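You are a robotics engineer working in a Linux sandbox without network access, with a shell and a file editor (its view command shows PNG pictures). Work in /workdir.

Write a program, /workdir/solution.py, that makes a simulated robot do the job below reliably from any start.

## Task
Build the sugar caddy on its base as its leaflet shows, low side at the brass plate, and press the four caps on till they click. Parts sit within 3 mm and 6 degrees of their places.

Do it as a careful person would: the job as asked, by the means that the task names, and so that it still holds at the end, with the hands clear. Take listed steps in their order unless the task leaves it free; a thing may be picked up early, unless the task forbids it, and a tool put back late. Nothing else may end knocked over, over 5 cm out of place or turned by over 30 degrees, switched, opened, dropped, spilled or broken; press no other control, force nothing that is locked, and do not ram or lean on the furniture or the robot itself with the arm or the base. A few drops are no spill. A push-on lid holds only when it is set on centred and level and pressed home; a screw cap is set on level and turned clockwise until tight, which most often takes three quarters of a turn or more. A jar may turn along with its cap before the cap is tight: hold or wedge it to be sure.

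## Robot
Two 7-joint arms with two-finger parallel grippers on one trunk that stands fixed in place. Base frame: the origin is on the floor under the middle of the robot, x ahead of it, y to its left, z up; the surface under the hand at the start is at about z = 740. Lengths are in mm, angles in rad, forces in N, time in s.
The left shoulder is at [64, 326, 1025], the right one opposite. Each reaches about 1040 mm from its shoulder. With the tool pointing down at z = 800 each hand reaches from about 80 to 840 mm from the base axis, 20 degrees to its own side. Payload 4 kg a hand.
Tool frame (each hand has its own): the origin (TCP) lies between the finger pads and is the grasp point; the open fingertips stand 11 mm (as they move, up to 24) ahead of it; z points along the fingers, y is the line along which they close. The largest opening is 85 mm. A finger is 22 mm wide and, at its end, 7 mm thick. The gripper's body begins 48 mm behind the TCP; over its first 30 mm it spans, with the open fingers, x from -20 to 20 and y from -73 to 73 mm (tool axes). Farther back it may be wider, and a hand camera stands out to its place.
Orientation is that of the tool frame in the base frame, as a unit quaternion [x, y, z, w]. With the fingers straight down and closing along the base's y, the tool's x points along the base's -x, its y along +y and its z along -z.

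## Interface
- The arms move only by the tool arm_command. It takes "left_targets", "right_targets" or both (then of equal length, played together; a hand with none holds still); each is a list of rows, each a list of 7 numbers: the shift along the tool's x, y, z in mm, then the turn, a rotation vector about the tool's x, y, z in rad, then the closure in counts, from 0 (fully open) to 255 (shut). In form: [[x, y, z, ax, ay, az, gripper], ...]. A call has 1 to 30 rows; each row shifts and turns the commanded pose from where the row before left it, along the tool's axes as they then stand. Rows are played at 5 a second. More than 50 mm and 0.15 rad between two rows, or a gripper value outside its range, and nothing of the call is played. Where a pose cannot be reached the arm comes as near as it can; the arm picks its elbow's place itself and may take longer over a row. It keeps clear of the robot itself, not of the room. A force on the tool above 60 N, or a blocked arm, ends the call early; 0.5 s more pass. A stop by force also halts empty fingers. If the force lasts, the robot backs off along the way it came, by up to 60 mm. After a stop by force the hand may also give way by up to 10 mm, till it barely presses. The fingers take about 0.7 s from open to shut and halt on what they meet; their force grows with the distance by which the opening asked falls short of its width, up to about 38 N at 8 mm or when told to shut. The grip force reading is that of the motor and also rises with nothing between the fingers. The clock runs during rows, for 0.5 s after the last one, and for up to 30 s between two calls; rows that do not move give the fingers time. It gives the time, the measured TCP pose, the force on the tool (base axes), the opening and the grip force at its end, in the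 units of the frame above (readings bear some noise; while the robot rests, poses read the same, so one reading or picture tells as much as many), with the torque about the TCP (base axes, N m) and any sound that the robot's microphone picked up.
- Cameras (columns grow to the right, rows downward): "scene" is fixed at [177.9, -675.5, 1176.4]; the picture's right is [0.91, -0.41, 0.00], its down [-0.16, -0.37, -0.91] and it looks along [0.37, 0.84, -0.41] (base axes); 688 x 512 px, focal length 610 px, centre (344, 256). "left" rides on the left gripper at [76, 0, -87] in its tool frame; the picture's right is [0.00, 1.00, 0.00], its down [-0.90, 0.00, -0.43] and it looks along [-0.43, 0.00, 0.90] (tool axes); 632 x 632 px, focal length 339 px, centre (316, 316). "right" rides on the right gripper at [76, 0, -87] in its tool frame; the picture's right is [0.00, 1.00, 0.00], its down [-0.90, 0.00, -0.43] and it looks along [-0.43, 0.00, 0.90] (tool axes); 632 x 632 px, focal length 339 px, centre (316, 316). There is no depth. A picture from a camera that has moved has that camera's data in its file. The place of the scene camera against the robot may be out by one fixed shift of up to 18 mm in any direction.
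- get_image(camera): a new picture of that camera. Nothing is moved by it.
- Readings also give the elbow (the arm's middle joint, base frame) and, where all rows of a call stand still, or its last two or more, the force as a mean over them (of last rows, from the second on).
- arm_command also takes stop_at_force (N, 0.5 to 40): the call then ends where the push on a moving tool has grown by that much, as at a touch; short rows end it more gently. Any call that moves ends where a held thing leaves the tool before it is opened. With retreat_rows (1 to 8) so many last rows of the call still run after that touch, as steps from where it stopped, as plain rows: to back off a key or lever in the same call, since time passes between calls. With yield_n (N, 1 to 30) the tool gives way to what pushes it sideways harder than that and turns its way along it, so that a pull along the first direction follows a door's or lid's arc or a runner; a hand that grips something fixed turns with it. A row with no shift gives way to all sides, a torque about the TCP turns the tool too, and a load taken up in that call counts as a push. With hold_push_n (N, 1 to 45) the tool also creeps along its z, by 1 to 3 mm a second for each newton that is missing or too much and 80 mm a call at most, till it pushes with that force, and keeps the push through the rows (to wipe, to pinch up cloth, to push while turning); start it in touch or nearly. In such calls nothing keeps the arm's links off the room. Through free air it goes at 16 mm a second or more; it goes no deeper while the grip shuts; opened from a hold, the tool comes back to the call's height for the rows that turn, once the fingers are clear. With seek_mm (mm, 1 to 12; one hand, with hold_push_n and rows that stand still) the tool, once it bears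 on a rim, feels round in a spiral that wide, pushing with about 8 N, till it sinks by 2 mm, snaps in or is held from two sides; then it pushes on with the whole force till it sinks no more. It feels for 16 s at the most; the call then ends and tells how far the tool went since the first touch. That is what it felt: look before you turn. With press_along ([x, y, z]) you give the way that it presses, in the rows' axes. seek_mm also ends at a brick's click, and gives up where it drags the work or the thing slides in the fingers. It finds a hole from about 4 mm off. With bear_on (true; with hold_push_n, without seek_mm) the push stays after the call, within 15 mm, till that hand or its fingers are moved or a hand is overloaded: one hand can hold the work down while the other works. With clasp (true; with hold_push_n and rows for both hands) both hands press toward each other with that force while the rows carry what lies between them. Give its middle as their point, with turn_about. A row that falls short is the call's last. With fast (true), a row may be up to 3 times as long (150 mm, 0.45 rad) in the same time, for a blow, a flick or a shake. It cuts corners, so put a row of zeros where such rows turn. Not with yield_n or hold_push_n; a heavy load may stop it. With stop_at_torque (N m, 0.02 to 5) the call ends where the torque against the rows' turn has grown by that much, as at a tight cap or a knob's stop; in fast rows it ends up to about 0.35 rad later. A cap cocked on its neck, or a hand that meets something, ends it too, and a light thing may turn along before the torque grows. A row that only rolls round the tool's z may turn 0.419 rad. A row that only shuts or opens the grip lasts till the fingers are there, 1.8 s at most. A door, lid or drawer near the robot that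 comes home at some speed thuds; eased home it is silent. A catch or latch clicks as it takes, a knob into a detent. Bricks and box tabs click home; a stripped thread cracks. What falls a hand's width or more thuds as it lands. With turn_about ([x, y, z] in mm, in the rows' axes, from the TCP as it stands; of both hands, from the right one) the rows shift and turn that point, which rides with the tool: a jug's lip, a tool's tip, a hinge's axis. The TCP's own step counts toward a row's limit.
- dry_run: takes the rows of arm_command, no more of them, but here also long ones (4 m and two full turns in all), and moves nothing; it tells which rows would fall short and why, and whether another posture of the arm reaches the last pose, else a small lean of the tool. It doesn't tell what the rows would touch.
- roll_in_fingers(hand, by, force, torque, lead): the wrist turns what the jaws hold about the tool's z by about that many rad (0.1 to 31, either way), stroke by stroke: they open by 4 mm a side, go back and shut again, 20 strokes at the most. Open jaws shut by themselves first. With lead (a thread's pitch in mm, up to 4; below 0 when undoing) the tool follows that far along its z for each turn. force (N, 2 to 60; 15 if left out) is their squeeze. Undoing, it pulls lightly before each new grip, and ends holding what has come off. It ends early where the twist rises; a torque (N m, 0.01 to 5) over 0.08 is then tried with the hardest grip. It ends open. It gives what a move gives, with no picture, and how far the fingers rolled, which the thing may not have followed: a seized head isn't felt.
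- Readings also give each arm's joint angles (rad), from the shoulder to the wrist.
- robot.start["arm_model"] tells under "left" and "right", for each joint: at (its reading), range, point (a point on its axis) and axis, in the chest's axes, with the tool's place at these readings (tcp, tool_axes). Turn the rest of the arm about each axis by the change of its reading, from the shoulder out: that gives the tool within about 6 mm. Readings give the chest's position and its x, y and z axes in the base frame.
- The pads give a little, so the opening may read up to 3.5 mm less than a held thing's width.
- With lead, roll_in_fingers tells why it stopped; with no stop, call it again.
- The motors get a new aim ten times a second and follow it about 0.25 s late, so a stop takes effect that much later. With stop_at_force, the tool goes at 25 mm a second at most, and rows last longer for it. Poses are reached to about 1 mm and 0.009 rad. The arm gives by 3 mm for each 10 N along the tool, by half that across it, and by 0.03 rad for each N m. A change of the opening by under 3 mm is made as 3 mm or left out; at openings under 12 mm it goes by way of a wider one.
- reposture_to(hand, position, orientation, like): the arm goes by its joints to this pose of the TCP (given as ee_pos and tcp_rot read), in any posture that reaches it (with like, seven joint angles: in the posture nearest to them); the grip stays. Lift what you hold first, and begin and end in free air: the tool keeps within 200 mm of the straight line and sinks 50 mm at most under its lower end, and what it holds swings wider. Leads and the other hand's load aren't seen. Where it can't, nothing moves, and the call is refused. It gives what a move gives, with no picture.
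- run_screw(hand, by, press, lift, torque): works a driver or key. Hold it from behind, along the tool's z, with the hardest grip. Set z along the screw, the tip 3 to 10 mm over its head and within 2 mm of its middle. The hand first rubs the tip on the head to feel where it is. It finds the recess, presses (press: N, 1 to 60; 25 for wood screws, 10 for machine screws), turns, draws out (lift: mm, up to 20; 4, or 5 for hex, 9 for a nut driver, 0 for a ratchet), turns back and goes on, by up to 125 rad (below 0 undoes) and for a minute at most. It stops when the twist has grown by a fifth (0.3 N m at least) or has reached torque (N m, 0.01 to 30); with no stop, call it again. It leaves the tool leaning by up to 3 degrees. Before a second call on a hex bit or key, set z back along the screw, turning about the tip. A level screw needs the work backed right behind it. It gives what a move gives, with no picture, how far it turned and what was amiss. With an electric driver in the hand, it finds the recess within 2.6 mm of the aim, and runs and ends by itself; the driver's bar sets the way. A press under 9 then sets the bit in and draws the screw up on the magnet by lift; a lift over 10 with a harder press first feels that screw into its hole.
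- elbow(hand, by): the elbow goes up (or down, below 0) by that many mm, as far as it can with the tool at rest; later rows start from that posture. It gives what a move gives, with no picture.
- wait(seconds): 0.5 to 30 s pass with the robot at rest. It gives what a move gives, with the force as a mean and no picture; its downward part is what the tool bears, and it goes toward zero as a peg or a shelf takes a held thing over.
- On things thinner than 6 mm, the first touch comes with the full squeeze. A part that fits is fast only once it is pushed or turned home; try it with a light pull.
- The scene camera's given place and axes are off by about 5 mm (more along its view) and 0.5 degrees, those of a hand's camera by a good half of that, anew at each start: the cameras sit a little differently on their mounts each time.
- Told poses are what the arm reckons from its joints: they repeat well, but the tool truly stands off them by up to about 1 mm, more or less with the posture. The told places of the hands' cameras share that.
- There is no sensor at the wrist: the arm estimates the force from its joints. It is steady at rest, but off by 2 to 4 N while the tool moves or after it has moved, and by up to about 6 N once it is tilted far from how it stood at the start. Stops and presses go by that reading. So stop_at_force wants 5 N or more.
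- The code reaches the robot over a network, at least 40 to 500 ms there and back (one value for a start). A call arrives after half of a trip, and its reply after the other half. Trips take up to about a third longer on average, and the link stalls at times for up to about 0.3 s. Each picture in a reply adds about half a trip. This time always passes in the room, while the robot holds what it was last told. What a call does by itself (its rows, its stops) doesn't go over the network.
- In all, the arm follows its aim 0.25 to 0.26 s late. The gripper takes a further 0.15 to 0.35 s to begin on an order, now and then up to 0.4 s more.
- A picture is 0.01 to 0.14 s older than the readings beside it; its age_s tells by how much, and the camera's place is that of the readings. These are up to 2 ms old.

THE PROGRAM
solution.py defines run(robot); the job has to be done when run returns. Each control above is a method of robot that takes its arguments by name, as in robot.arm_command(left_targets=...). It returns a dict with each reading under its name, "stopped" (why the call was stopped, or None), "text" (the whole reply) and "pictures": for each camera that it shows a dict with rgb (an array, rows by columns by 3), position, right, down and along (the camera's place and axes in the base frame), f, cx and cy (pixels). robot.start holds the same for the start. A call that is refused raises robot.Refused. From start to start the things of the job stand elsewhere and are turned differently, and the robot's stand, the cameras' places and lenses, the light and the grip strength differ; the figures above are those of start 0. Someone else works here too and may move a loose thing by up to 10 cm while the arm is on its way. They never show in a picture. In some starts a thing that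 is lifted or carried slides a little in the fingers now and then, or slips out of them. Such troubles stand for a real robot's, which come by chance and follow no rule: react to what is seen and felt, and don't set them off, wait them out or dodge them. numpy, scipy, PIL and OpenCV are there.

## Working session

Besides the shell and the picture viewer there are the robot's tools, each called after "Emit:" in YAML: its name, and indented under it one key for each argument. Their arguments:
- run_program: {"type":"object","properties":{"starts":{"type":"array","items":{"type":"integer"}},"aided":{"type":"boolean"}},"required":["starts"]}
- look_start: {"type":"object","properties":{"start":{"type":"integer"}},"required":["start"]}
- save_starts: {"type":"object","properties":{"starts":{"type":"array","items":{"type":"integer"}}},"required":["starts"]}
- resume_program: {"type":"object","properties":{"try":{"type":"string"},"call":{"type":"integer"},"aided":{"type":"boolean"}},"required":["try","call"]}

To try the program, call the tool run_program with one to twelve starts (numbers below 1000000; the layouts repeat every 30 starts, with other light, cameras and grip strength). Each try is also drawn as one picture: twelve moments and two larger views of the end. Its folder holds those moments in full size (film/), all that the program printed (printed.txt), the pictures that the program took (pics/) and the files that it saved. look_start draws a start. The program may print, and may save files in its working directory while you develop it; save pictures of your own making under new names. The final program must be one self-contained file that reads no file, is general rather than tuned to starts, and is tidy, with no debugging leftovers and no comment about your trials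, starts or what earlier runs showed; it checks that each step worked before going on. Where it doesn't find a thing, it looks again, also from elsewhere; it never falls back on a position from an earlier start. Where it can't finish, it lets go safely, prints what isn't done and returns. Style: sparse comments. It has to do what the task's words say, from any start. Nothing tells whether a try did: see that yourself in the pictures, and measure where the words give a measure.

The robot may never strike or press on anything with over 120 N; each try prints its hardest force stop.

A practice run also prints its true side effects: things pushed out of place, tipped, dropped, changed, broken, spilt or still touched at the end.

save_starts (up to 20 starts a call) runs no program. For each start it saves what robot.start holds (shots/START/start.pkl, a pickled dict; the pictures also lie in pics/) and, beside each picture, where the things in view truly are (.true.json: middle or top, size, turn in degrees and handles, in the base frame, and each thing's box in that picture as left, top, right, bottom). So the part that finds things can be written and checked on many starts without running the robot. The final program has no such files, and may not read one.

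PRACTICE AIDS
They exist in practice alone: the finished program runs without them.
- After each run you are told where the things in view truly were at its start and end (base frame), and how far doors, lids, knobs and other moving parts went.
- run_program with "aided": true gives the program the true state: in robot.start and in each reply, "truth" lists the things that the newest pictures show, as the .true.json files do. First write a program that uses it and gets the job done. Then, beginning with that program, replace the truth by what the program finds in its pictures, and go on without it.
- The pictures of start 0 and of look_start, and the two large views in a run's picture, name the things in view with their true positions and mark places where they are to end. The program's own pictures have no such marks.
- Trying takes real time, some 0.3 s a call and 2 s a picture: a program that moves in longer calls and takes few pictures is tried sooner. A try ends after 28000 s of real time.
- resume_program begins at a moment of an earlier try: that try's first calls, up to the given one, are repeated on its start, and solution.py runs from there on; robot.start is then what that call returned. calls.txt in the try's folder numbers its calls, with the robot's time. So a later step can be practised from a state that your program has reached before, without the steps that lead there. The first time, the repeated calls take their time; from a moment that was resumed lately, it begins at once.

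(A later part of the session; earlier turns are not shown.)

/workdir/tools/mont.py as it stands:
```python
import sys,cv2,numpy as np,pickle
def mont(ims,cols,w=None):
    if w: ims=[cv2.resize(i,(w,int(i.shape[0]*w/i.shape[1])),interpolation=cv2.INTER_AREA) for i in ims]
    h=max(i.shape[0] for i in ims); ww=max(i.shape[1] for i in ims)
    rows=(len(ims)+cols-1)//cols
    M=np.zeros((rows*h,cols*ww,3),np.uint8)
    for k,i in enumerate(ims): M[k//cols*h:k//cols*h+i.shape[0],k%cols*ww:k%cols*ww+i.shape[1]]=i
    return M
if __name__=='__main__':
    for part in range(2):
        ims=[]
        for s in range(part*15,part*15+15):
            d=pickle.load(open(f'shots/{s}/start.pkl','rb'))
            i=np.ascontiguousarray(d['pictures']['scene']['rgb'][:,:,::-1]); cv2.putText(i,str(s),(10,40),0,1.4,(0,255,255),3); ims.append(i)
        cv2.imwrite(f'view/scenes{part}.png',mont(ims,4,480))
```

```bash
cd /workdir; cat src/60_find.py src/70_plan.py
```

```text
# ---------------------------------------------------------------- finding things

CELL = 3.0
GRID = np.stack(np.meshgrid(np.arange(140, 820, CELL), np.arange(-780, 720, CELL), indexing="ij"), -1)


def hues(rgb):
    """Yellowness and redness."""
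    r, g, b = np.moveaxis(np.log(rgb + 8), -1, 0)
    return g - b, r - g


def colours(view):
    """Masks of the kit's materials, told apart by their hue against the table's grey."""
    if view.masks is None:
        yellow, red = hues(cv2.GaussianBlur(view.smooth, (0, 0), 0.7))
        uv = view.project(np.c_[GRID[45:165:3, ::3].reshape(-1, 2), np.full(40 * 167, TABLE)])
        y, r = (view.read(uv[view.shows(uv)], image) for image in (yellow, red))
        if len(y) > 50:
            grey = y + r < np.percentile(y + r, 20) + 0.06
            yellow, red = yellow - np.median(y[grey]), red - np.median(r[grey])
        brass = (yellow > 0.22) & (red < 0.37 * yellow)
        reddish = (red > 0.07) & (red > 0.8 * yellow)
        pale = (yellow > 0.14) & ~brass & ~reddish
        masks = {"brass": brass, "pale": pale, "red": reddish, "wood": pale | reddish,
                 "dark": reddish & (red > 0.95 * yellow)}
        view.masks = {name: mask.astype(np.float32) for name, mask in masks.items()}
    return view.masks


def uncovered(view, bodies):
    """The pixels that neither the gripper nor one of the bodies covers."""
    mask = view.blocked.astype(np.uint8)
    for body in bodies:
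        X = apply(body.T, body.shape.corners)
        if apply(inv(view.T), X)[:, 2].min() > 10:
            cv2.fillConvexPoly(mask, cv2.convexHull(view.project(X).round().astype(np.int32)), 1)
    mask[[0, -1]] = mask[:, [0, -1]] = 1
    return 1 - cv2.dilate(mask, np.ones((3, 3), np.uint8)).astype(np.float32)


def evidence(views, colour, heights, known=()):
    """For each cell of the table, from -1 to 1: do the views show this colour at these heights over it?"""
    votes, count = np.zeros(GRID.shape[:2], np.float32), 0.3 * len(heights)
    for view in views:
        free = uncovered(view, known)
        both = np.dstack([(2 * colours(view)[colour] - 1) * free, free])
        for z in heights:
            seen = view.read(view.project(np.dstack([GRID, np.full(GRID.shape[:2], z)])), both)
            votes, count = votes + seen[..., 0], count + seen[..., 1]
    return (votes / count).astype(np.float32)


def peaks(score, number, apart):
    """The best cells that lie some way apart."""
    score, found = score.copy(), []
    for _ in range(number):
        i = np.unravel_index(score.argmax(), score.shape)
        found.append((i, float(score[i])))
        score[norm(GRID - GRID[i]) < apart] = -9
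    return found


def match(layers, yaws, z, number=3):
    """The best poses of a pattern; each layer is a map with the probe points and their weights."""
    best, best_yaw = np.full(GRID.shape[:2], -9.0), np.zeros(GRID.shape[:2])
    n, m = best.shape
    layers = [(np.pad(image, 80), points, weights) for image, points, weights in layers]
    for yaw in yaws:
        score = np.zeros((n, m), np.float32)
        for image, points, weights in layers:
            cells = (points @ shift(yaw=yaw)[:2, :2].T / CELL).round().astype(int) + 80
            for (i, j), weight in zip(cells, weights):
                score += float(weight) * image[i:i + n, j:j + m]
        best_yaw[score > best] = yaw
        best = np.maximum(best, score)
    return [shift(*GRID[i], z, best_yaw[i]) for i, _ in peaks(best, number, 10)]


def rim_points(x, y):
    corners = box(-x, x, -y, y)
    return np.vstack([np.linspace(p, q, 15) for p, q in zip(corners, np.roll(corners, -1, axis=0))])


def best_fit(views, bodies, scene, poses, sigma):
    """Tries the bodies, led by the first, at each pose and leaves them where the edges fit best."""
    tried = []
    for T in poses:
        move_bodies(bodies, T @ inv(bodies[0].T))
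        fit = fit_edges(views, bodies, scene, T, sigma)
        tried.append((fit.support * (fit.count > 30), bodies[0].T))
    support, T = max(tried, key=lambda t: t[0])
    move_bodies(bodies, T @ inv(bodies[0].T))
    return support


def nearest(views, p, number=3):
    """The views that show a point from closest by."""
    views = [view for view in views if view.shows(view.project(p), 15)]
    return sorted(views, key=lambda view: norm(view.T[:3, 3] - p))[:number]


def find_base(views, bodies, scene, yaws):
    """Locates the base, which leads the bodies, with all that stands on it."""
    image = evidence(views, "wood", [TABLE + BASE_THICK], scene)
    points = np.vstack([rim_points(135, 95), rim_points(100, 60), rim_points(147, 107)])
    poses = match([(image, points, np.repeat((1, 0.3, -1), 60))], yaws, TABLE + BASE_THICK)
    return best_fit(nearest(views, poses[0][:3, 3]), bodies, scene, poses, (4, 4, 1.5, 0.002, 0.002, 0.025))


def find_rack(views, names, scene):
    """The boards of one rack, in the order of their slots, and how well they fit."""
    boards = [Body(name, SHAPES[name], shift(y=RACK_PITCH * k)) for k, name in enumerate(names)]
    layers = []
    for body in boards:
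        half, y = body.shape.high[0], body.T[1, 3]
        for share in (-0.8, 0, 0.8):
            x = share * half + np.linspace(-12, 12, 7)
            x = np.r_[x, np.sign(share) * (half + np.array([7, 12]))] if share else x
            image = evidence(views, "red" if "divider" in body.name else "pale",
                             [RACK_FLOOR + top_of(body.name, share * half) - 2], scene)
            layers.append((image, np.c_[x, np.full(len(x), y)], np.where(abs(x) < half, 1, -1)))
    poses = match(layers, np.radians(np.arange(-180, 180, 3)), RACK_FLOOR)
    views = nearest(views, apply(poses[0], (0, 1.5 * RACK_PITCH, 40)))
    return boards, best_fit(views, boards, scene, poses, (4, 4, 1.5, 0.002, 0.002, 0.025))


def fit_post(views, p, scene, names=("short post", "tall post")):
    """The post that stands near p: its kind, and which way its grooves face."""
    tried = []
    for name in names:
        post = Body(name, SHAPES[name], np.eye(4))
        best_fit(views, [post], scene, [shift(*p, TABLE, yaw) for yaw in np.arange(4) * 5 * PI / 8],
                 (2.5, 2.5, 0.8, 0.002, 0.002, 0.12))
        turned = [post.T @ shift(yaw=k * PI / 2) for k in range(4)]
        tried.append((best_fit(views, [post], scene, turned, (0.8, 0.8, 0.8, 0.002, 0.002, 0.03)), post))
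    return max(tried, key=lambda t: t[0])


def find_posts(views, scene, wanted):
    """Standing posts that are not in the scene yet, the surest first."""
    image = cv2.blur(evidence(views, "dark", TABLE + np.array([12, 30, 48]), scene), (9, 9))
    spots = [GRID[i] for i, score in peaks(image, wanted + 2, 32) if score > 0.1]
    stand_ins = [Body("short post", SHAPES["short post"], shift(*p, TABLE)) for p in spots[:wanted]]
    found = []
    for k, p in enumerate(spots):
        near = nearest(views, np.r_[p, TABLE + 64])
        if near:
            found.append(fit_post(near, p, scene + stand_ins[:k] + stand_ins[k + 1:]))
    return sorted(found, key=lambda t: -t[0])


def find_caps(views, scene, wanted):
    image = cv2.blur(evidence(views, "brass", [TABLE + 8], scene), (9, 9))
    found = []
    for i, score in peaks(image, wanted + 2, 28):
        cap, near = Body("cap", SHAPES["cap"], np.eye(4)), nearest(views, np.r_[GRID[i], TABLE + 8])
        if score > 0.2 and near:
            found.append((best_fit(near, [cap], scene, [shift(*GRID[i], TABLE)], (2.5, 2.5, 0.8) + (1e-3,) * 3), cap))
    return sorted(found, key=lambda t: -t[0])


def plate_contrast(view, T, scene):
    """How much yellower the middle of the base's face at -y is than its flanks; None if it is hidden."""
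    X = np.array([(x, -101, z) for x in np.arange(-110, 111, 2.0) for z in (-6, -9, -12)])
    x = abs(X[:, 0])
    X = apply(T, X)
    yellow, red = hues(view.read(view.project(X)))
    ok = view.clear(X, scene)
    middle, flanks = ((yellow - 1.5 * red)[ok & where] for where in (x < 42, x > 52))
    return np.median(middle) - np.median(flanks) if min(len(middle), len(flanks)) > 40 else None

# ---------------------------------------------------------------- choosing a hand and a grasp

CLEAR_Z = TABLE + 145


def width_of(name):
    return 30.0 if name == "cap" else 28.0 if "post" in name else THICK


def open_width(name):
    return width_of(name) + (9 if width_of(name) == THICK else 12)


def hand_points(opening):
    """Points all over the gripper, its camera and the wrist, in the tool frame."""
    blocks = gripper_blocks(opening) + [np.array(list(itertools.product(*sides)), float) for sides in (
        ((20, 110), (-35, 35), (-78, -130)), ((-60, 0), (-30, 30), (-85, -130)))]
    lines = [np.linspace(p, q, 2 + int(norm(q - p) / 9)) for block in blocks
             for p, q in itertools.combinations(block, 2)]
    rings = [np.c_[circle(48), np.full(12, z)] for z in range(-90, -340, -30)]
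    return np.unique(np.vstack(lines + rings).round(), axis=0)


def clearance(X, bodies):
    """The least distance from the points to the bodies, taken as boxes that stand on the table."""
    least = 99.0
    for body in bodies:
        q = apply(inv(body.T), X)
        out = np.c_[np.maximum(body.shape.low - q, q - body.shape.high)[:, :2], q[:, 2] - body.shape.high[2]]
        if body.name == "cap":
            out[:, 0], out[:, 1] = norm(q[:, :2]) - body.shape.high[0], -99
        least = min(least, (norm(np.maximum(out, 0)) + np.minimum(out.max(1), 0)).min())
    return least


def room_behind(X, rack_x):
    """How far the points stay in front of the leaflet and its stand, which lean away behind the racks."""
    h = X[:, 2] - TABLE
    return (rack_x + np.minimum(115 + 0.55 * h, 195) + 5 * np.maximum(h - 280, 0) - X[:, 0]).min()


def grasps(name):
    """Tool poses in a part's frame, each with a cost."""
    if name == "cap":
        options = [(h, tilt, 25.0 + 11 * abs(tilt), 10 * abs(tilt)) for h in range(0, 360, 30)
                   for tilt in (0, 0.12, -0.12)]
    elif "post" in name:
        options = [(h, tilt, top_of(name) - 2, 3 * abs(tilt) + 2 * (tilt < 0)) for h in range(0, 360, 90)
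                   for tilt in (0, 0.22, 0.44, -0.22, -0.44)]
    else:
        options = [(h, tilt, top_of(name) + (7 if name == "long divider" else 3), cost) for h in (0, 180)
                   for tilt, cost in ((0.4, 0), (0.22, 0.7), (0, 2), (-0.22, 4), (-0.4, 5))]
    return [(tool_pose((0, 0, z), np.radians(h), tilt), cost) for h, tilt, z, cost in options]


def twins(name):
    """The turns about the vertical that leave a part as it is."""
    if name == "cap":
        return [shift(yaw=k * PI / 6) for k in range(12)]
    return [shift(yaw=a) for a in (0, PI)[:2 if name in ("front board", "back board", "long divider") else 1]]


class Plan:
    def __init__(self, cost, hand, part, grasp, place):
        self.cost, self.hand, self.part, self.grasp, self.place = cost, hand, part, grasp, place


def plans(hands, parts, places, base, scene, rack_x):
    """All ways to bring one of the parts to one of the places on the base, the easiest first."""
    name = parts[0].name
    points, known = hand_points(open_width(name)), {}

    def cost_at(T, part):
        key = (id(part), T.round(2).tobytes())
        if key not in known:
            X = apply(T, points)
            near = [b for b in scene if b is not part and norm(b.T[:2, 3] - T[:2, 3]) < 300]
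            gap = min(clearance(X, near), room_behind(X, rack_x) + 20)
            crowding = max(0, (7 - gap) / 4) ** 2 + 20 * (gap < 0.5)
            known[key] = [crowding + max(hand.strain(shift(z=z) @ T) for z in (0, 70, 140)) for hand in hands]
        return known[key]

    found = []
    for part, (grasp, cost) in itertools.product(parts, grasps(name)):
        take = cost_at(part.T @ grasp, part)
        for place in (p @ twin for p in places for twin in twins(name)):
            put = cost_at(base @ place @ grasp, None)
            found += [Plan(cost + a + b, hand, part, grasp, place) for hand, a, b in zip(hands, take, put)]
    return sorted(found, key=lambda plan: plan.cost)
```

```bash
cd /workdir; cat src/80_job.py src/90_main.py src/dev_extra.py
```

```text
# ---------------------------------------------------------------- the job

SURVEY = ((420, 480), (480, 240), (400, 0))
ROUGH = (3.5, 3.5, 1.2, 0.002, 0.002, 0.012)
CLOSE = (0.8, 0.8, 0.6, 0.001, 0.001, 0.002)


def levelled(T, z):
    return shift(T[0, 3], T[1, 3], z, yaw_of(T))


def off_by(shape, A, B):
    """The greatest distance between a shape's corners in two poses, across and in height."""
    d = apply(A, shape.corners) - apply(B, shape.corners)
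    return norm(d[:, :2]).max(), abs(d[:, 2]).max()


class Job:
    def __init__(self, robot):
        self.robot = robot
        self.hands = [Hand(robot, "left"), Hand(robot, "right")]
        self.base = Body("base", SHAPES["base"], np.eye(4))
        self.built, self.loose, self.parked = [], [], []
        self.rack_x = 400.0

    @property
    def caddy(self):
        return [self.base] + self.built

    @property
    def scene(self):
        return self.caddy + self.loose + [hand.load for hand in self.hands if hand.load]

    # ------------------------------------------------------------ moving

    def routes(self, hand, T):
        """Ways to T that go up, across over everything on the table, and down."""
        X = hand_points(hand.opening)[::4]
        if hand.load:
            X = np.vstack([X, apply(hand.hold, hand.load.shape.corners)])
        z = CLEAR_Z - min((X @ P[2, :3]).min() for P in (hand.T, T))
        A, B = at_height(hand.T, max(z, hand.T[2, 3])), at_height(T, max(z, T[2, 3]))
        least = min(0, *(room_behind(apply(P, X), self.rack_x) for P in (hand.T, A, B, T))) - 3
        for turn in hand.turns(T):
            for x in (None, 420, 350):
                across = between(A, B, turn)
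                if x:
                    C, D = (shift(x=min(0, x - P[0, 3])) @ P for P in (A, B))
                    across = between(A, C) + between(C, D, turn) + between(D, B)
                if all(room_behind(apply(P, X), self.rack_x) > least for P in across):
                    yield between(hand.T, A) + across + between(B, T)

    def travel(self, hand, T):
        """Takes the hand to T, with the other one out of the way; False if it cannot get there."""
        for other in self.hands:
            if other is not hand:
                self.park(other)
        return self.drive(hand, T)

    def drive(self, hand, T):
        for path in self.routes(hand, T):
            if hand.reaches(path):
                self.parked = [other for other in self.parked if other is not hand]
                self.check(hand, hand.play(path))
                return norm(hand.T[:3, 3] - T[:3, 3]) < 8
        return False

    def check(self, hand, reply):
        if reply["stopped"]:
            raise Setback(f"the {hand.side} hand was stopped: {reply['stopped']}")

    def park(self, hand):
        T = tool_pose((330, 540 * hand.sign, 1060), PI + 0.6 * hand.sign)
        if hand not in self.parked:
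            if hand.joints[1] < -0.3 or not self.drive(hand, T):
                hand.line(at_height(hand.T, max(hand.T[2, 3], 1060)))
                hand.read(self.robot.reposture_to(
                    hand=hand.side, position=T[:3, 3].tolist(), like=[-0.6 * hand.sign, 0.2, 0, 1.6, 0, 1.3, 0],
                    orientation=Rotation.from_matrix(T[:3, :3]).as_quat().tolist()))
            self.parked.append(hand)

    def look_from(self, hand, poses):
        """A picture from the first of the poses that the hand can reach, or None."""
        for T in poses:
            if room_behind(apply(T, hand_points(hand.opening)), self.rack_x) > -10 and self.travel(hand, T):
                return hand.look()
        return None

    # ------------------------------------------------------------ looking

    def survey(self, attempt=0):
        """Pictures of the whole table; later attempts take them from other places."""
        views = []
        for hand in sorted(self.hands, key=lambda hand: hand in self.parked):
            if not hand.load:
                hand.grip(85)
            for x, y in SURVEY:
                p = (x + 50 * np.sin(2.1 * attempt), (y + 60 * np.sin(4.4 * attempt)) * hand.sign, 1150)
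                views.append(self.look_from(hand, [camera_over(p, -hand.sign * PI / 2, t) for t in (0, 0.2)]))
        return [view for view in views if view]

    def calibrate(self, hand, views):
        """Works out how the hand's camera sits on its mount, from pictures of the base taken all round."""
        x, y = self.base.T[:2, 3]
        views = [view for view in views if view.hand is hand]
        for heading, z in ((-hand.sign * PI / 2, 1010), (PI, 1060), (hand.sign * PI / 2, 1030)):
            p = np.array([x - 50 * np.cos(heading), y - 50 * np.sin(heading), z])
            views.append(self.look_from(hand, [camera_over(p - (back, 0, 0), heading, 0.15) for back in (0, 60, 120)]))
        sightings = []
        for view in filter(None, views):
            base = Body("base", SHAPES["base"], self.base.T)
            fit_edges([view], [base], [], base.T, (5, 5, 4, 0.008, 0.008, 0.015))
            fit = fit_edges([view], [base], [], base.T, (5, 5, 5, 0.02, 0.02, 0.02), search=False)
            if fit.count > 200 and fit.support > 0.6:
                spread = np.linalg.inv(fit.info / 2 + 1e-4 * np.eye(6)) + np.diag([0.4] * 3 + [0.001] * 3) ** 2
                sightings.append((view.told, inv(view.T) @ base.T, np.linalg.inv(np.linalg.cholesky(spread))))

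        def misfit(v):
            T = levelled(self.base.T, TABLE + BASE_THICK) @ shift(*v[6:])
            return np.concatenate([W @ untwist(inv(T) @ told @ twist(v[:6]) @ seen) for told, seen, W in sightings]
                                  + [v / (3, 3, 3, 0.006, 0.006, 0.006, 50, 50, 0.5, 1)])

        best = least_squares(misfit, np.zeros(10), loss="soft_l1", x_scale=[1, 1, 1] + [0.003] * 3 + [1, 1, 1, 0.003])
        note("lens", hand.side, len(sightings), best.x, best.cost)  # DEV
        if len(sightings) < 3 or best.cost > 6 * len(sightings):
            raise Setback(f"the {hand.side} camera's pictures of the base do not agree")
        hand.lens = twist(best.x[:6])
        self.base.T = levelled(self.base.T, TABLE + BASE_THICK) @ shift(*best.x[6:8], 0, best.x[9])

    def find_kit(self, attempt):
        views = self.survey(attempt)
        self.loose = []
        if find_base(views, self.caddy, [], np.radians(np.arange(-180, 0, 3))) < 0.4:
            raise Setback("the base was not found")
        self.rack_x = max(self.rack_x, self.base.T[0, 3] - 20)
        for hand in sorted(self.hands, key=lambda hand: hand in self.parked):
            self.calibrate(hand, views)
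        for view in views:
            view.T = view.told @ view.hand.lens
        for names in RACKS:
            boards, support = find_rack(views, names, self.scene)
            note("rack", support, boards[0].T[:3, 3])  # DEV
            if support < 0.55:
                raise Setback("a rack was not found")
            self.loose += boards
        self.rack_x = max(body.T[0, 3] for body in self.loose)
        self.find_small_parts(views)
        self.find_plate()

    def find_small_parts(self, views):
        """Finds the posts and caps that are still on the table."""
        self.loose = [body for body in self.loose if width_of(body.name) == THICK]
        missing = []
        for find, names in ((find_posts, ["short post", "tall post"] * 2), (find_caps, ["cap"] * 4)):
            for body in self.scene:
                if body.name in names:
                    names.remove(body.name)
            for support, body in find(views, self.scene, len(names)) if names else ():
                note("found", body.name, support, body.T[:3, 3], np.degrees(yaw_of(body.T)))  # DEV
                if body.name in names and support > 0.6 and clearance(body.T[None, :3, 3], self.scene) > 8:
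                    names.remove(body.name)
                    body.T = levelled(body.T, TABLE)
                    self.loose.append(body)
            missing += names
        if missing:
            raise Setback("not found: " + ", ".join(missing))

    def find_plate(self):
        """Looks at the long face nearer the robot, and turns the base's frame so that the plate is at its -y."""
        if self.base.T[0, 1] < 0:
            self.base.T = self.base.T @ shift(yaw=PI)
        for hand, along in itertools.product(sorted(self.hands, key=lambda hand: hand in self.parked), (0, 70, -70)):
            view = self.look_from(hand, [camera_over(apply(self.base.T, (along, -out, 265)), heading, 0.15)
                                         for out in (215, 185) for heading in (-hand.sign * PI / 2, hand.sign * PI / 2)])
            if view:
                self.see_caddy(view, ROUGH)
                contrast = plate_contrast(view, self.base.T, self.loose)
                note("plate", contrast)  # DEV
                if contrast is not None and not 0.03 < contrast < 0.08:
                    self.base.T = self.base.T @ shift(yaw=PI * (contrast < 0.05))
                    return
        raise Setback("the brass plate was not seen")

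    def see_caddy(self, view, sigma):
        if sigma is ROUGH:
            move_bodies(self.caddy, levelled(self.base.T, TABLE + BASE_THICK) @ inv(self.base.T))
        before = self.base.T
        fit = fit_edges([view], self.caddy, self.scene, before, sigma)
        if fit.support < 0.5:
            move_bodies(self.caddy, before @ inv(self.base.T))
            raise Setback("the base is not where it was")

    def overview(self, hand):
        """Locates the caddy, and each post in its socket, from above."""
        heading, (x, y) = heading_of(hand.T), self.base.T[:2, 3]
        tilt = np.arcsin((shift(yaw=-heading) @ hand.T)[0, 2]) * -1
        lead = 40 - 230 * np.tan(0.44 - tilt) if tilt > 0.1 else -20
        centre = np.array([x + lead * np.cos(heading), y + lead * np.sin(heading), TABLE + 325])
        top = at_height(hand.T, 0)
        view = self.look_from(hand, [
            P for share in (0, 0.3, 0.6) for T in [camera_over(centre, heading, tilt)]
            for P in [shift(*(share * (top - T)[:2, 3])) @ T]])
        if view is None:
            raise Setback("the caddy cannot be looked at")
        self.see_caddy(view, ROUGH)
        for post in self.built:
            if "post" in post.name:
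                before = post.T
                fit = fit_edges([view], [post], self.scene, before, (0.4, 0.4, 0.05, 0.002, 0.002, 0.01), search=False)
                if fit.count < 60 or fit.support < 0.55:
                    post.T = before
                note("post", fit.count, fit.support, untwist(inv(self.base.T @ post.place) @ post.T))  # DEV
        return view

    def see_load(self, hand, view, sigma):
        """Measures how the part sits in the fingers."""
        fit = fit_edges([view], [hand.load], self.scene, view.tool, sigma)
        hand.hold = inv(view.tool) @ hand.load.T
        return fit

    # ------------------------------------------------------------ handling

    def pick(self, plan):
        hand, part = plan.hand, plan.part
        hand.grip(open_width(part.name))
        depth = top_of(part.name) - apply(plan.grasp, (0, 0, 24))[2]
        for rise in (depth + 55, depth + 20):
            T = shift(z=rise) @ part.T @ plan.grasp
            if rise > depth + 30:
                if not self.travel(hand, T):
                    raise Setback(f"the {part.name} is out of reach")
            else:
                hand.line(T, step=12)
            view = hand.look()
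            turn = 0.001 if part.name == "cap" else 0.04 if "post" in part.name else 0.006
            z = part.T[2, 3]
            fit = fit_edges([view], [part], self.scene, part.T, (2, 2, 0.6, 0.002, 0.002, turn))
            part.T = levelled(part.T, z)
            if fit.support < 0.5:
                raise Setback(f"the {part.name} is not where it was")
        T = part.T @ plan.grasp
        hand.line(shift(z=depth + 12) @ T, step=4)
        self.check(hand, hand.line(T, step=5, stop_at_force=9))
        hand.grip(0)
        note("gripped", part.name, hand.opening, hand.force, untwist(inv(T) @ hand.T))  # DEV
        if not -4 < hand.opening - width_of(part.name) < 1.5:
            raise Setback(f"the {part.name} is not between the fingers")
        self.loose.remove(part)
        hand.load, hand.hold = part, inv(plan.grasp) @ shift(z=T[2, 3] - hand.T[2, 3])
        self.check(hand, hand.line(shift(z=30) @ hand.T, step=8))

    def aim(self, plan):
        """The part's place on the base; a board goes where its posts really stand."""
        T = self.base.T @ plan.place
        if "board" in plan.part.name:
            ends = apply(inv(T), [apply(post.T, (0, 0, 60)) for post in self.built if "post" in post.name])
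            a, b = sorted(ends[abs(ends[:, 1]) < 10], key=lambda p: p[0])
            return T @ shift(*(a + b)[:2] / 2, 0, np.arctan2(*(b - a)[1::-1]))
        if plan.part.name == "cap":
            post = min(self.built, key=lambda body: norm(body.T[:2, 3] - T[:2, 3]) + 99 * ("post" not in body.name))
            return shift(*(apply(post.T, (0, 0, top_of(post.name))) - T[:3, 3])) @ T
        return T

    def align(self, plan, height):
        """Brings the part straight above its place, as the hand's camera sees the two."""
        hand, part = plan.hand, plan.part
        hand.line(shift(z=height) @ self.aim(plan) @ inv(hand.hold), step=6)
        slack = np.array([0.2, 0.2, 1.2, 0.006, 0.006, 0.2 / part.shape.high[0]])
        for turn in range(7):
            view = hand.look()
            self.see_caddy(view, CLOSE)
            fit = self.see_load(hand, view, (0.5, 0.3, 0.5, 0.002, 0.004, 0.002))
            goal = shift(z=height) @ self.aim(plan)
            move = np.r_[goal[:3, 3] - part.T[:3, 3], untwist(goal @ inv(part.T))[3:]]
            note("align", move, fit.support)  # DEV
            move *= abs(move) > slack * (1 + 0.2 * turn)
            if not move.any():
                break
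            hand.trim(part.T[:3, 3], move)

    def insert(self, plan, entry):
        hand, part = plan.hand, plan.part
        if not self.travel(hand, shift(z=entry + 25) @ self.aim(plan) @ inv(hand.hold)):
            raise Setback(f"the place of the {part.name} is out of reach")
        self.see_caddy(hand.look(), ROUGH)
        for attempt in range(3):
            self.align(plan, entry + 4)
            seat = self.aim(plan)[2, 3]
            reply = hand.line(shift(z=seat - 1.5 - part.T[2, 3]) @ hand.T, step=2.5,
                              stop_at_force=40 if part.name == "cap" else 7)
            left = part.T[2, 3] - seat
            note("down", left, hand.force, reply[hand.side + "_wrist_torque"], reply["stopped"], reply["text"][-300:] if part.name == "cap" or left > 1 else "")  # DEV
            if part.name == "cap":
                reply = hand.play([hand.T] * 8, hold_push_n=35)
                note("press", part.T[2, 3] - seat, hand.force, reply["text"][-400:])  # DEV
                left = part.T[2, 3] - seat
            if left < 1:
                return
            hand.look()  # DEV
            hand.line(shift(z=entry + 6 - left) @ hand.T, step=4)
        raise Setback(f"the {part.name} does not go in")

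    def release(self, hand):
        part, hand.load = hand.load, None
        hand.grip(open_width(part.name))
        hand.line(shift(z=45) @ hand.T, step=10)

    def build(self, name, places, entry):
        parts = [body for body in self.loose if body.name == name]
        ways = plans(self.hands, parts, places, self.base.T, self.scene, self.rack_x)
        easiest = [next(plan for plan in ways if norm(plan.place[:3, 3] - place[:3, 3]) < 1) for place in places]
        k = int(np.argmax([plan.cost for plan in easiest]))
        plan = easiest[k]
        hand, part = plan.hand, plan.part
        note("=====", name, hand.side, plan.cost, part.T[:3, 3], plan.place[:3, 3])  # DEV
        self.pick(plan)
        if not self.travel(hand, shift(z=CLEAR_Z + 10 - self.aim(plan)[2, 3]) @ self.aim(plan) @ inv(hand.hold)):
            raise Setback(f"the place of the {part.name} is out of reach")
        view = self.overview(hand)
        fit = self.see_load(hand, view, (1.5, 0.5, 1.5, 0.003, 0.02, 0.005))
        note("load", fit.support, fit.count, fit.move)  # DEV
        self.insert(plan, entry)
        part.T, part.place = self.aim(plan), plan.place
        self.release(hand)
        self.built.append(part)
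        self.overview(hand)
        places.pop(k)


def run(robot):
    job = Job(robot)
    job.find_kit(0)
    for name, places, entry in STEPS:
        places = list(places)
        while places:
            job.build(name, places, entry)


# ---- dev hooks
import pickle, traceback, time
_LOG, _V = [], []
def _fmt(a):
    if isinstance(a, (np.ndarray, list)) and len(a) and not isinstance(a[0], str):
        a = np.array(a, float)
        if len(a) >= 6: return "[" + " ".join("%.2f" % v for v in a[:3]) + " | " + " ".join("%.1f" % (1000 * v) for v in a[3:6]) + "".join(" %.2f" % v for v in a[6:]) + "]"
        return "[" + " ".join("%.2f" % v for v in a) + "]"
    return "%.2f" % a if isinstance(a, (float, np.floating)) else str(a)
def note(*a):
    with open("log.txt", "a") as f: f.write("p%d " % (len(_V) - 1) + " ".join(_fmt(v) for v in a) + "\n")
_look, _fit, _run = Hand.look, fit_edges, run
def _look2(self):
    v = _look(self); v.n = len(_V); _V.append(dict(told=v.told, tool=v.tool, f=v.f, centre=v.centre, side=self.side, opening=self.opening, read=self.T.copy()))
    cv2.imwrite("v%03d.png" % v.n, v.rgb[:, :, ::-1])
    return v
Hand.look = _look2
def fit_edges(views, bodies, scene, pivot, sigma, search=True):
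    before = [b.T.copy() for b in bodies]
    r = _fit(views, bodies, scene, pivot, sigma, search)
    if len(views) == 1:
        _LOG.append(dict(n=views[0].n, T=views[0].T.copy(), before=before, bodies=[(b.name, b.T.copy()) for b in bodies], scene=[(b.name, b.T.copy()) for b in scene if b not in bodies], pivot=pivot.copy(), sigma=sigma, search=search, support=r.support, count=r.count, move=r.move))
    return r
def run(robot):
    t0 = time.process_time()
    try:
        _run(robot)
    except Exception:
        print(traceback.format_exc()[-900:])
    finally:
        note("cpu", time.process_time() - t0)
        pickle.dump((_V, _LOG), open("fits.pkl", "wb"))
```

```bash
cd /workdir; ls runs runs/013_start4 | head -80; cat runs/013_start4/log.txt 2>/dev/null | cut -c1-170 | head -150; cat tools/dev.py tools/fits.py
```

```text
runs:
002_start1
004_start1
005_start1
006_start0
007_start1
008_start0
008_start16
008_start3
008_start7
009_start4
010_start4
011_start4
012_start4
013_start4
014_start4

runs/013_start4:
calls.txt
film
film.png
fits.pkl
log.txt
pics
printed.txt
solution.py
v000.png
v001.png
v002.png
v003.png
v004.png
v005.png
v006.png
v007.png
v008.png
v009.png
v010.png
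v011.png
v012.png
v013.png
v014.png
v015.png
v016.png
v017.png
v018.png
v019.png
v020.png
v021.png
v022.png
v023.png
v024.png
v025.png
v026.png
v027.png
v028.png
v029.png
v030.png
v031.png
v032.png
v033.png
v034.png
v035.png
v036.png
v037.png
v038.png
v039.png
v040.png
v041.png
v042.png
v043.png
v044.png
v045.png
v046.png
v047.png
v048.png
v049.png
v050.png
v051.png
v052.png
v053.png
p8 lens right 6 [-2.41 0.49 -3.04 | 3.2 -2.4 -6.5 -0.08 0.97 -0.14 0.00] 4.13
p11 lens left 6 [-0.81 -1.73 2.83 | 0.3 1.2 0.6 -0.39 -1.16 0.03 -0.00] 2.34
p11 rack 0.87 [454.33 267.76 751.67]
p11 rack 0.83 [510.25 -312.67 751.44]
p11 found short post 0.92 [323.77 158.90 740.12] 162.36
p11 found tall post 0.90 [343.11 -343.16 739.36] 114.08
p11 found tall post 0.89 [382.56 -101.47 739.90] 74.06
p11 found short post 0.87 [292.73 3.60 739.70] -114.60
p11 found short post 0.52 [693.87 427.19 739.98] -99.61
p11 found short post 0.44 [487.07 308.49 737.75] 2.14
p11 found cap 0.95 [455.38 -94.41 739.89] 0.00
p11 found cap 0.93 [285.92 -82.88 739.82] 0.00
p11 found cap 0.87 [288.45 -255.29 739.79] 0.00
p11 found cap 0.84 [326.55 -185.13 739.90] 0.00
p12 plate 0.17
p12 ===== short post left 0 [292.73 3.60 740.00] [-118.00 -78.00 -12.00]
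p14 gripped short post 28.00 [1.00 -1.70 0.10] [0.83 0.60 -0.18 | -1.1 1.7 3.3]
p15 load 0.89 100 [-1.32 -0.06 0.67 | 2.4 -3.5 -1.6]
p17 align [-0.15 -0.32 -0.07 | -2.7 -4.0 -2.5] 0.88
p18 align [-0.09 -0.08 -0.48 | -5.0 -4.4 -2.4] 0.88
p18 down -0.82 [1.90 -4.20 0.90] [0.17 0.15 0.03] None 
p19 post 101 0.86 [0.01 0.13 -0.00 | -0.2 -0.1 -2.0]
p19 ===== short post right 0 [323.77 158.90 740.00] [118.00 -78.00 -12.00]
p21 gripped short post 28.00 [2.30 -0.20 2.40] [0.02 -0.38 -0.50 | 1.2 -1.6 -0.0]
p22 post 388 0.88 [-0.15 -0.06 -0.00 | -0.1 -0.4 5.5]
p22 load 0.97 107 [0.06 -0.01 1.35 | -0.6 -3.3 0.1]
p24 align [0.60 0.17 -0.32 | 1.1 -0.6 6.9] 0.93
p25 align [-0.70 0.65 -0.62 | 1.4 -1.6 7.7] 0.95
p26 align [-0.26 -0.22 -0.36 | 0.1 -1.2 7.2] 0.92
p26 down -1.44 [1.20 0.70 1.20] [-0.05 0.03 0.18] None 
p27 post 370 0.90 [-0.15 -0.12 -0.00 | -0.3 -0.9 11.4]
p27 post 160 0.95 [0.26 0.11 -0.00 | 0.0 0.2 -0.5]
p27 ===== tall post right 0.00 [382.56 -101.47 740.00] [118.00 78.00 -12.00]
p29 gripped tall post 28.00 [1.90 0.20 1.60] [-0.19 -0.27 -0.66 | -2.0 0.3 -2.3]
p30 post 389 0.92 [-0.19 -0.18 -0.01 | -0.1 -1.1 6.4]
p30 post 388 0.94 [-0.04 -0.09 -0.00 | 0.6 -0.2 -8.1]
p30 load 0.97 149 [0.12 0.04 1.04 | 1.8 -0.6 -0.8]
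p32 align [0.80 0.15 0.01 | -1.3 0.8 1.4] 0.92
p33 align [0.19 0.02 -0.23 | -2.0 6.4 1.0] 0.96
p33 down -0.57 [1.00 0.40 2.00] [-0.18 0.05 0.31] None 
p34 post 389 0.91 [-0.18 -0.24 -0.01 | -0.0 -1.2 4.9]
p34 post 390 0.95 [-0.36 -0.07 -0.00 | 1.0 -0.5 -14.1]
p34 post 514 0.95 [0.08 -0.11 0.00 | -1.0 -1.0 2.3]
p34 ===== tall post left 1.32 [343.11 -343.16 740.00] [-118.00 78.00 -12.00]
p36 gripped tall post 28.00 [0.30 -0.80 0.60] [0.48 -0.58 -0.72 | -0.3 -0.5 2.3]
p37 post 372 0.88 [-0.16 -0.22 -0.01 | 0.4 -1.3 3.6]
p37 post 376 0.90 [-0.49 -0.20 -0.00 | 1.0 -1.1 -13.0]
p37 post 578 0.91 [0.13 -0.16 -0.00 | -0.7 -1.0 9.3]
p37 load 0.93 114 [-1.93 0.15 1.42 | -2.9 6.9 -1.5]
p39 align [0.10 0.08 -0.40 | 3.6 1.5 -4.6] 0.90
p39 down -1.00 [0.70 -2.90 -0.70] [0.44 0.14 -0.01] None 
p40 post 373 0.84 [-0.26 -0.25 -0.01 | 0.8 -1.3 2.0]
p40 post 376 0.91 [-0.42 -0.20 -0.01 | 1.1 -1.4 -11.1]
p40 post 578 0.91 [0.06 -0.25 -0.01 | -0.6 -0.8 11.3]
p40 post 577 0.90 [0.03 0.10 -0.01 | -0.1 0.4 -3.0]
p40 ===== front board left 0.70 [454.49 411.76 751.74] [0.00 -78.00 0.00]
p42 gripped front board 8.80 [0.90 -0.60 0.40] [0.28 -0.45 -0.01 | 2.9 6.4 -7.1]
p43 post 357 0.87 [-0.13 -0.15 -0.01 | 0.6 -1.1 8.9]
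p43 post 388 0.92 [-0.43 -0.14 -0.01 | 1.4 -1.1 -17.1]
p43 post 578 0.91 [0.15 -0.25 -0.01 | -1.0 -1.3 10.7]
p43 post 478 0.92 [-0.06 0.16 -0.02 | -0.2 0.8 -15.1]
p43 load 0.73 125 [-0.55 0.17 -0.49 | -0.2 2.4 2.5]
p45 align [0.45 0.60 0.09 | 0.8 -0.1 -5.9] 0.78
p46 align [0.19 -0.36 0.24 | 0.2 1.2 -4.4] 0.78
p47 align [-0.03 0.25 0.09 | 0.2 0.9 3.9] 0.79
p48 align [-0.29 -0.04 -0.26 | 0.4 0.8 2.7] 0.79
p48 down -0.04 [0.90 -2.70 -0.60] [0.24 -0.03 -0.07] None 
p49 post 103 0.89 [-0.15 0.12 -0.01 | 0.6 -0.8 13.6]
p49 post 309 0.91 [-0.59 -0.22 -0.01 | 2.1 -0.7 -18.6]
p49 post 578 0.93 [0.15 -0.28 -0.01 | -0.9 -2.1 11.0]
p49 post 315 0.87 [0.24 0.23 -0.02 | -0.5 0.9 -11.1]
p49 ===== back board left 0.70 [454.38 315.76 751.69] [0.00 78.00 0.00]
p51 gripped back board 8.80 [0.40 -0.40 -0.50] [-0.40 0.03 -0.17 | -1.7 2.4 -1.7]
p52 post 251 0.93 [-0.07 0.07 -0.02 | 0.8 -0.6 21.2]
p52 post 308 0.92 [-0.73 -0.30 -0.01 | 2.7 -0.1 -17.1]
p52 post 579 0.93 [0.19 -0.23 -0.02 | -0.4 -2.3 10.2]
p52 post 435 0.92 [0.15 0.09 -0.02 | -0.3 0.9 -16.8]
p52 load 0.67 126 [0.59 -0.14 0.43 | -0.4 -9.2 1.4]
p54 align [0.06 -0.21 -0.50 | -0.8 -0.3 -1.0] 0.74
p55 align [0.30 0.13 -0.76 | -1.3 -0.5 -0.2] 0.77
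p56 align [-0.07 0.34 -0.31 | -1.8 -0.7 0.1] 0.76
p57 align [-0.00 0.17 -0.62 | -1.7 -0.5 0.4] 0.77
p57 down 0.02 [1.10 -3.60 4.20] [0.45 0.14 -0.06] None 
p58 post 110 0.91 [0.14 0.05 -0.02 | 0.8 -0.2 18.8]
p58 post 312 0.91 [-0.68 -0.07 -0.02 | 2.6 0.0 -17.6]
p58 post 431 0.92 [0.30 -0.14 -0.02 | -0.3 -2.0 16.4]
p58 post 158 0.84 [0.38 -0.03 -0.02 | 0.1 1.7 -12.1]
p58 ===== end board left 1.42 [510.05 -168.67 751.47] [-118.00 0.00 0.00]
p60 gripped end board 8.80 [1.30 -1.90 -0.20] [-0.15 0.21 0.49 | -2.6 -3.5 6.5]
p61 post 305 0.91 [0.31 -0.16 -0.02 | 0.7 -0.2 30.1]
p61 post 309 0.93 [-0.71 0.02 -0.02 | 2.5 -0.1 -19.7]
p61 post 391 0.94 [0.44 -0.13 -0.03 | -1.1 -2.2 14.7]
p61 post 389 0.93 [0.30 -0.06 -0.03 | 0.7 2.2 -15.3]
p61 load 0.72 95 [0.06 0.08 -0.55 | 0.4 -0.9 -2.4]
p63 align [-0.26 0.58 0.01 | -4.0 0.6 0.7] 0.88
p64 align [0.86 -0.05 0.02 | -4.8 1.5 1.8] 0.88
p65 align [0.20 -0.03 0.07 | -5.5 1.7 1.7] 0.88
p65 down 0.73 [-3.00 -0.50 3.00] [0.03 0.15 -0.06] None 
p66 post 213 0.87 [0.38 -0.24 -0.02 | 0.4 -0.4 22.5]
p66 post 309 0.94 [-0.72 -0.02 -0.02 | 2.6 -0.3 -19.6]
p66 post 391 0.94 [0.44 -0.20 -0.03 | -1.5 -2.6 14.5]
p66 post 290 0.86 [0.26 -0.07 -0.03 | 1.3 2.9 -11.1]
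p66 ===== end board right 1.33 [510.18 -264.67 751.45] [118.00 0.00 0.00]
p68 gripped end board 8.80 [0.70 0.40 0.20] [-0.52 -0.24 -0.07 | -2.6 0.4 4.7]
p69 post 217 0.92 [0.33 -0.37 -0.02 | 0.5 -0.6 18.2]
p69 post 310 0.93 [-0.74 -0.12 -0.02 | 2.8 -0.5 -18.3]
p69 post 391 0.96 [0.46 -0.19 -0.04 | -1.1 -2.6 13.6]
p69 post 290 0.87 [0.24 -0.07 -0.03 | 1.6 3.3 -10.6]
p69 load 0.77 86 [0.95 -0.13 -1.58 | 0.1 11.2 -2.3]
p71 align [-0.14 0.04 0.46 | 0.8 1.3 4.3] 0.85
p72 align [-0.16 0.25 0.16 | 0.1 1.2 -0.2] 0.83
p73 align [0.09 -0.38 0.63 | -0.1 1.0 0.3] 0.84
p74 align [-0.02 -0.25 0.71 | -0.5 1.3 0.4] 0.84
p74 down 0.90 [3.00 0.60 2.50] [-0.12 -0.09 0.21] None 
p75 post 215 0.91 [0.45 -0.34 -0.03 | 0.4 -0.5 16.8]
p75 post 215 0.89 [-0.41 -0.20 -0.03 | 3.0 0.1 -12.3]
p75 post 291 0.86 [0.41 -0.02 -0.04 | -1.0 -2.8 13.7]
p75 post 292 0.88 [0.24 -0.17 -0.03 | 2.2 3.7 -7.4]
p75 ===== long divider left 1.42 [454.43 363.76 751.72] [0.00 26.00 0.00]
p77 gripped long divider 8.80 [0.30 -2.60 0.80] [-0.10 0.01 0.03 | 4.2 0.4 0.5]
p78 post 220 0.91 [0.33 -0.39 -0.03 | 0.5 -0.6 14.4]
p78 post 195 0.82 [-0.16 -0.20 -0.03 | 3.0 0.2 -9.7]
p78 post 223 0.86 [0.40 0.10 -0.04 | -1.2 -2.6 11.4]
p78 post 289 0.88 [0.32 -0.13 -0.04 | 2.3 4.0 -4.4]
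p78 load 0.90 139 [-0.81 0.09 -0.63 | 0.3 23.3 0.9]
p80 align [0.84 -0.29 0.52 | 2.3 3.3 -4.7] 0.85
p81 align [0.15 0.59 0.65 | 5.3 -3.9 -0.7] 0.85
p82 align [-0.61 -0.49 -0.24 | 4.6 -3.3 -1.0] 0.86
p83 align [0.76 0.49 -0.19 | 4.1 -3.2 -0.5] 0.85
p84 align [-0.50 -0.40 0.30 | 3.0 -3.5 -1.0] 0.86
p85 align [-0.08 -0.13 -0.07 | 3.1 -3.2 -0.8] 0.85
p85 down 0.36 [-1.50 -2.00 5.10] [0.60 0.09 0.09] None 
p86 post 221 0.90 [0.28 -0.40 -0.03 | 0.7 -0.7 17.7]
p86 post 149 0.88 [-0.03 -0.28 -0.03 | 3.1 0.4 -9.7]
p86 post 124 0.87 [0.41 0.26 -0.04 | -1.5 -2.5 8.1]
p86 post 289 0.88 [0.39 -0.11 -0.04 | 2.2 3.8 0.5]
p86 ===== long divider left 1.20 [454.33 267.76 751.67] [0.00 -26.00 0.00]
p88 gripped long divider 8.80 [-0.10 -1.80 0.70] [0.07 0.21 0.16 | -5.9 2.4 -0.9]
p89 post 192 0.94 [0.30 -0.19 -0.03 | 0.5 -0.6 16.9]
p89 post 217 0.88 [-0.24 0.10 -0.03 | 3.2 0.6 -4.5]
p89 post 288 0.80 [0.59 0.23 -0.05 | -1.0 -2.2 16.4]
p89 post 224 0.86 [0.57 -0.18 -0.05 | 2.0 3.5 -2.0]
p89 load 0.87 140 [-1.17 0.11 -0.31 | 1.0 22.2 0.3]
p91 align [-0.31 -0.20 0.21 | 0.4 3.5 -2.5] 0.88
p92 align [-0.97 -0.01 0.54 | -0.1 2.9 -0.6] 0.88
p93 align [0.58 -0.25 0.12 | 0.1 3.8 -1.2] 0.88
p94 align [-0.00 -0.10 0.53 | -0.3 3.3 -1.2] 0.88
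p94 down -0.14 [1.10 -0.90 4.00] [0.00 0.28 -0.03] None 
p95 post 118 0.92 [0.17 -0.01 -0.03 | 0.2 -0.8 14.7]
p95 post 218 0.81 [-0.36 0.36 -0.04 | 3.2 0.7 0.2]
import glob,sys,pickle,json,time
sys.path.insert(0,'/workdir/tools')
from mont import mont
for _f in sorted(glob.glob('/workdir/src/[0-8]*.py')): exec(compile(open(_f).read(),_f,'exec'))
np.set_printoptions(precision=3,suppress=True,linewidth=170)
def cam_T(P):
    T=np.eye(4); T[:3,:3]=Rotation.from_matrix(np.array([P['right'],P['down'],P['along']]).T).as_matrix(); T[:3,3]=P['position']; return T
def tool_T(d,h):
    T=np.eye(4); T[:3,:3]=Rotation.from_quat(d[h+'_tcp_rot']).as_matrix(); T[:3,3]=d[h+'_ee_pos']; return T
def load(f):
    P,d=pickle.load(open(f,'rb')); b=np.zeros((632,632),bool); b[365:]=True
    v=View(P,cam_T(P),b); v.d=d; return v
def draw(v,bodies,scene=(),sc=2,crop=None,gam=0.7,pad=25):
    im=cv2.resize(np.ascontiguousarray((255*(v.rgb[:,:,::-1]/255.)**gam).astype(np.uint8)),None,fx=sc,fy=sc,interpolation=cv2.INTER_CUBIC)
    X,uv,n=v.edges(bodies,scene)
    for p in (uv+0.5)*sc-0.5: cv2.circle(im,(int(round(p[0])),int(round(p[1]))),0 if sc<2.5 else 1,(0,255,0),-1)
    if crop is True and len(uv):
        a=np.maximum(uv.min(0)-pad,0)*sc; b=(uv.max(0)+pad)*sc; im=im[int(a[1]):int(b[1]),int(a[0]):int(b[0])]
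    elif crop: im=im[int(crop[1]*sc):int(crop[3]*sc),int(crop[0]*sc):int(crop[2]*sc)]
    return np.ascontiguousarray(im)
def resid(v,bodies,scene=()):
    X,uv,n=v.edges(bodies,scene); slope,light=v.profiles(uv,n,3)
    a,b,c=slope[:,:-2],slope[:,1:-1],slope[:,2:]
    at=np.arange(-5,6)*.5+0.25*(c-a)/np.maximum(2*b-a-c,1e-6)
    w=edge_weight(b,light[:,1:-1])*((b>a)&(b>=c)); k=(w*b/(1+(at/2)**2)).argmax(1); i=np.arange(len(X))
    return X,uv,n,at[i,k],w[i,k]*uncrowded(uv,n)
class FakeRobot:
    class Refused(Exception): pass
    def __init__(s,n): s.start=pickle.load(open(f'/workdir/shots/{n%30}/start.pkl','rb'))
def truth(n):
    T={}
    for c in ('scene','left','right'):
        for t in json.load(open(f'/workdir/shots/{n%30}/pics/000_{c}.true.json'))['things']: T[(t['name'],tuple(t['centre']))]=t
    return list(T.values())
NAMES={'caddy base':'base','low front board':'front board','tall back board':'back board','sloped end board':'end board','brass post cap':'cap'}
def true_bodies(n):
    out=[]
    for t in truth(n):
        k=NAMES.get(t['name'],t['name'])
        if k in SHAPES: out.append(Body(k,SHAPES[k],shift(*t['centre'][:2],t['foot_top_z'][k=='base'],np.radians(t['yaw']))))
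    return out
def survey(run,n):
    r=FakeRobot(n); H={s:Hand(r,s) for s in('left','right')}; V=[]
    for tag,side,P,T,op in pickle.load(open(f'/workdir/runs/{run}_start{n}/survey.pkl','rb')):
        H[side].opening=op; v=H[side].view(P); v.tag,v.side,v.read_T=tag,side,T; V.append(v)
    return V
def note(*a): print(*a)
def runlog(d):
    d=glob.glob('/workdir/runs/'+d+'*')[0]; V,L=pickle.load(open(d+'/fits.pkl','rb')); return d,V,L
def runview(d,V,n,T=None):
    v=V[n]; h=Hand(FakeRobot(1),v['side']); h.opening=v['opening']
    P=dict(rgb=cv2.imread(d+'/v%03d.png'%n)[:,:,::-1].copy(),f=v['f'],cx=v['centre'][0]+.5,cy=v['centre'][1]+.5,position=v['told'][:3,3],right=v['told'][:3,0],down=v['told'][:3,1],along=v['told'][:3,2])
    if T is not None: h.lens=inv(v['told'])@T
    return h.view(P)
def mk(l): return [Body(n,SHAPES[n],T.copy()) for n,T in l]
# usage: fits.py run scale cols n1 n2 ...   draws the fits made in these pictures
exec(open('/workdir/tools/dev.py').read())
d,V,L=runlog(sys.argv[1]); sc=float(sys.argv[2]); ims=[]
for a in sys.argv[4:]:
    n=int(a.split(':')[0]); F=[l for l in L if l['n']==n]; v=runview(d,V,n,F[-1]['T'] if F else None)
    im=cv2.resize(np.ascontiguousarray((255*(v.rgb[:,:,::-1]/255.)**.7).astype(np.uint8)),None,fx=sc,fy=sc,interpolation=cv2.INTER_CUBIC if sc>1 else cv2.INTER_AREA)
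    done=[]
    for l in F[::-1]:
        B=[b for b in mk(l['bodies']) if not any(b.name==o.name and norm(b.T[:3,3]-o.T[:3,3])<15 for o in done)]; done+=B
        if not B or a.endswith(':'): continue
        X,uv,nn=v.edges(B,mk(l['scene'])+[b for b in mk(l['bodies']) if not any(norm(b.T[:3,3]-o.T[:3,3])<1e-6 for o in B)])
        for p in (uv+.5)*sc-.5: cv2.circle(im,(int(round(p[0])),int(round(p[1]))),0 if sc<2.5 else 1,(0,255,0) if len(l['bodies'])>1 or B[0].name=='base' else (255,255,0),-1)
    if ':' in a and a.split(':')[1]:
        c=[int(int(x)*sc) for x in a.split(':')[1].split(',')]; im=np.ascontiguousarray(im[c[1]:c[3],c[0]:c[2]])
    else: im=np.ascontiguousarray(im[:int(540*sc)])
    cv2.putText(im,'%d '%n+' '.join('%.2f'%l['support'] for l in F[:6]),(4,14),0,.5,(0,0,255),1); ims.append(im)
cv2.imwrite('/workdir/view/a.png',mont(ims,int(sys.argv[3])))
```

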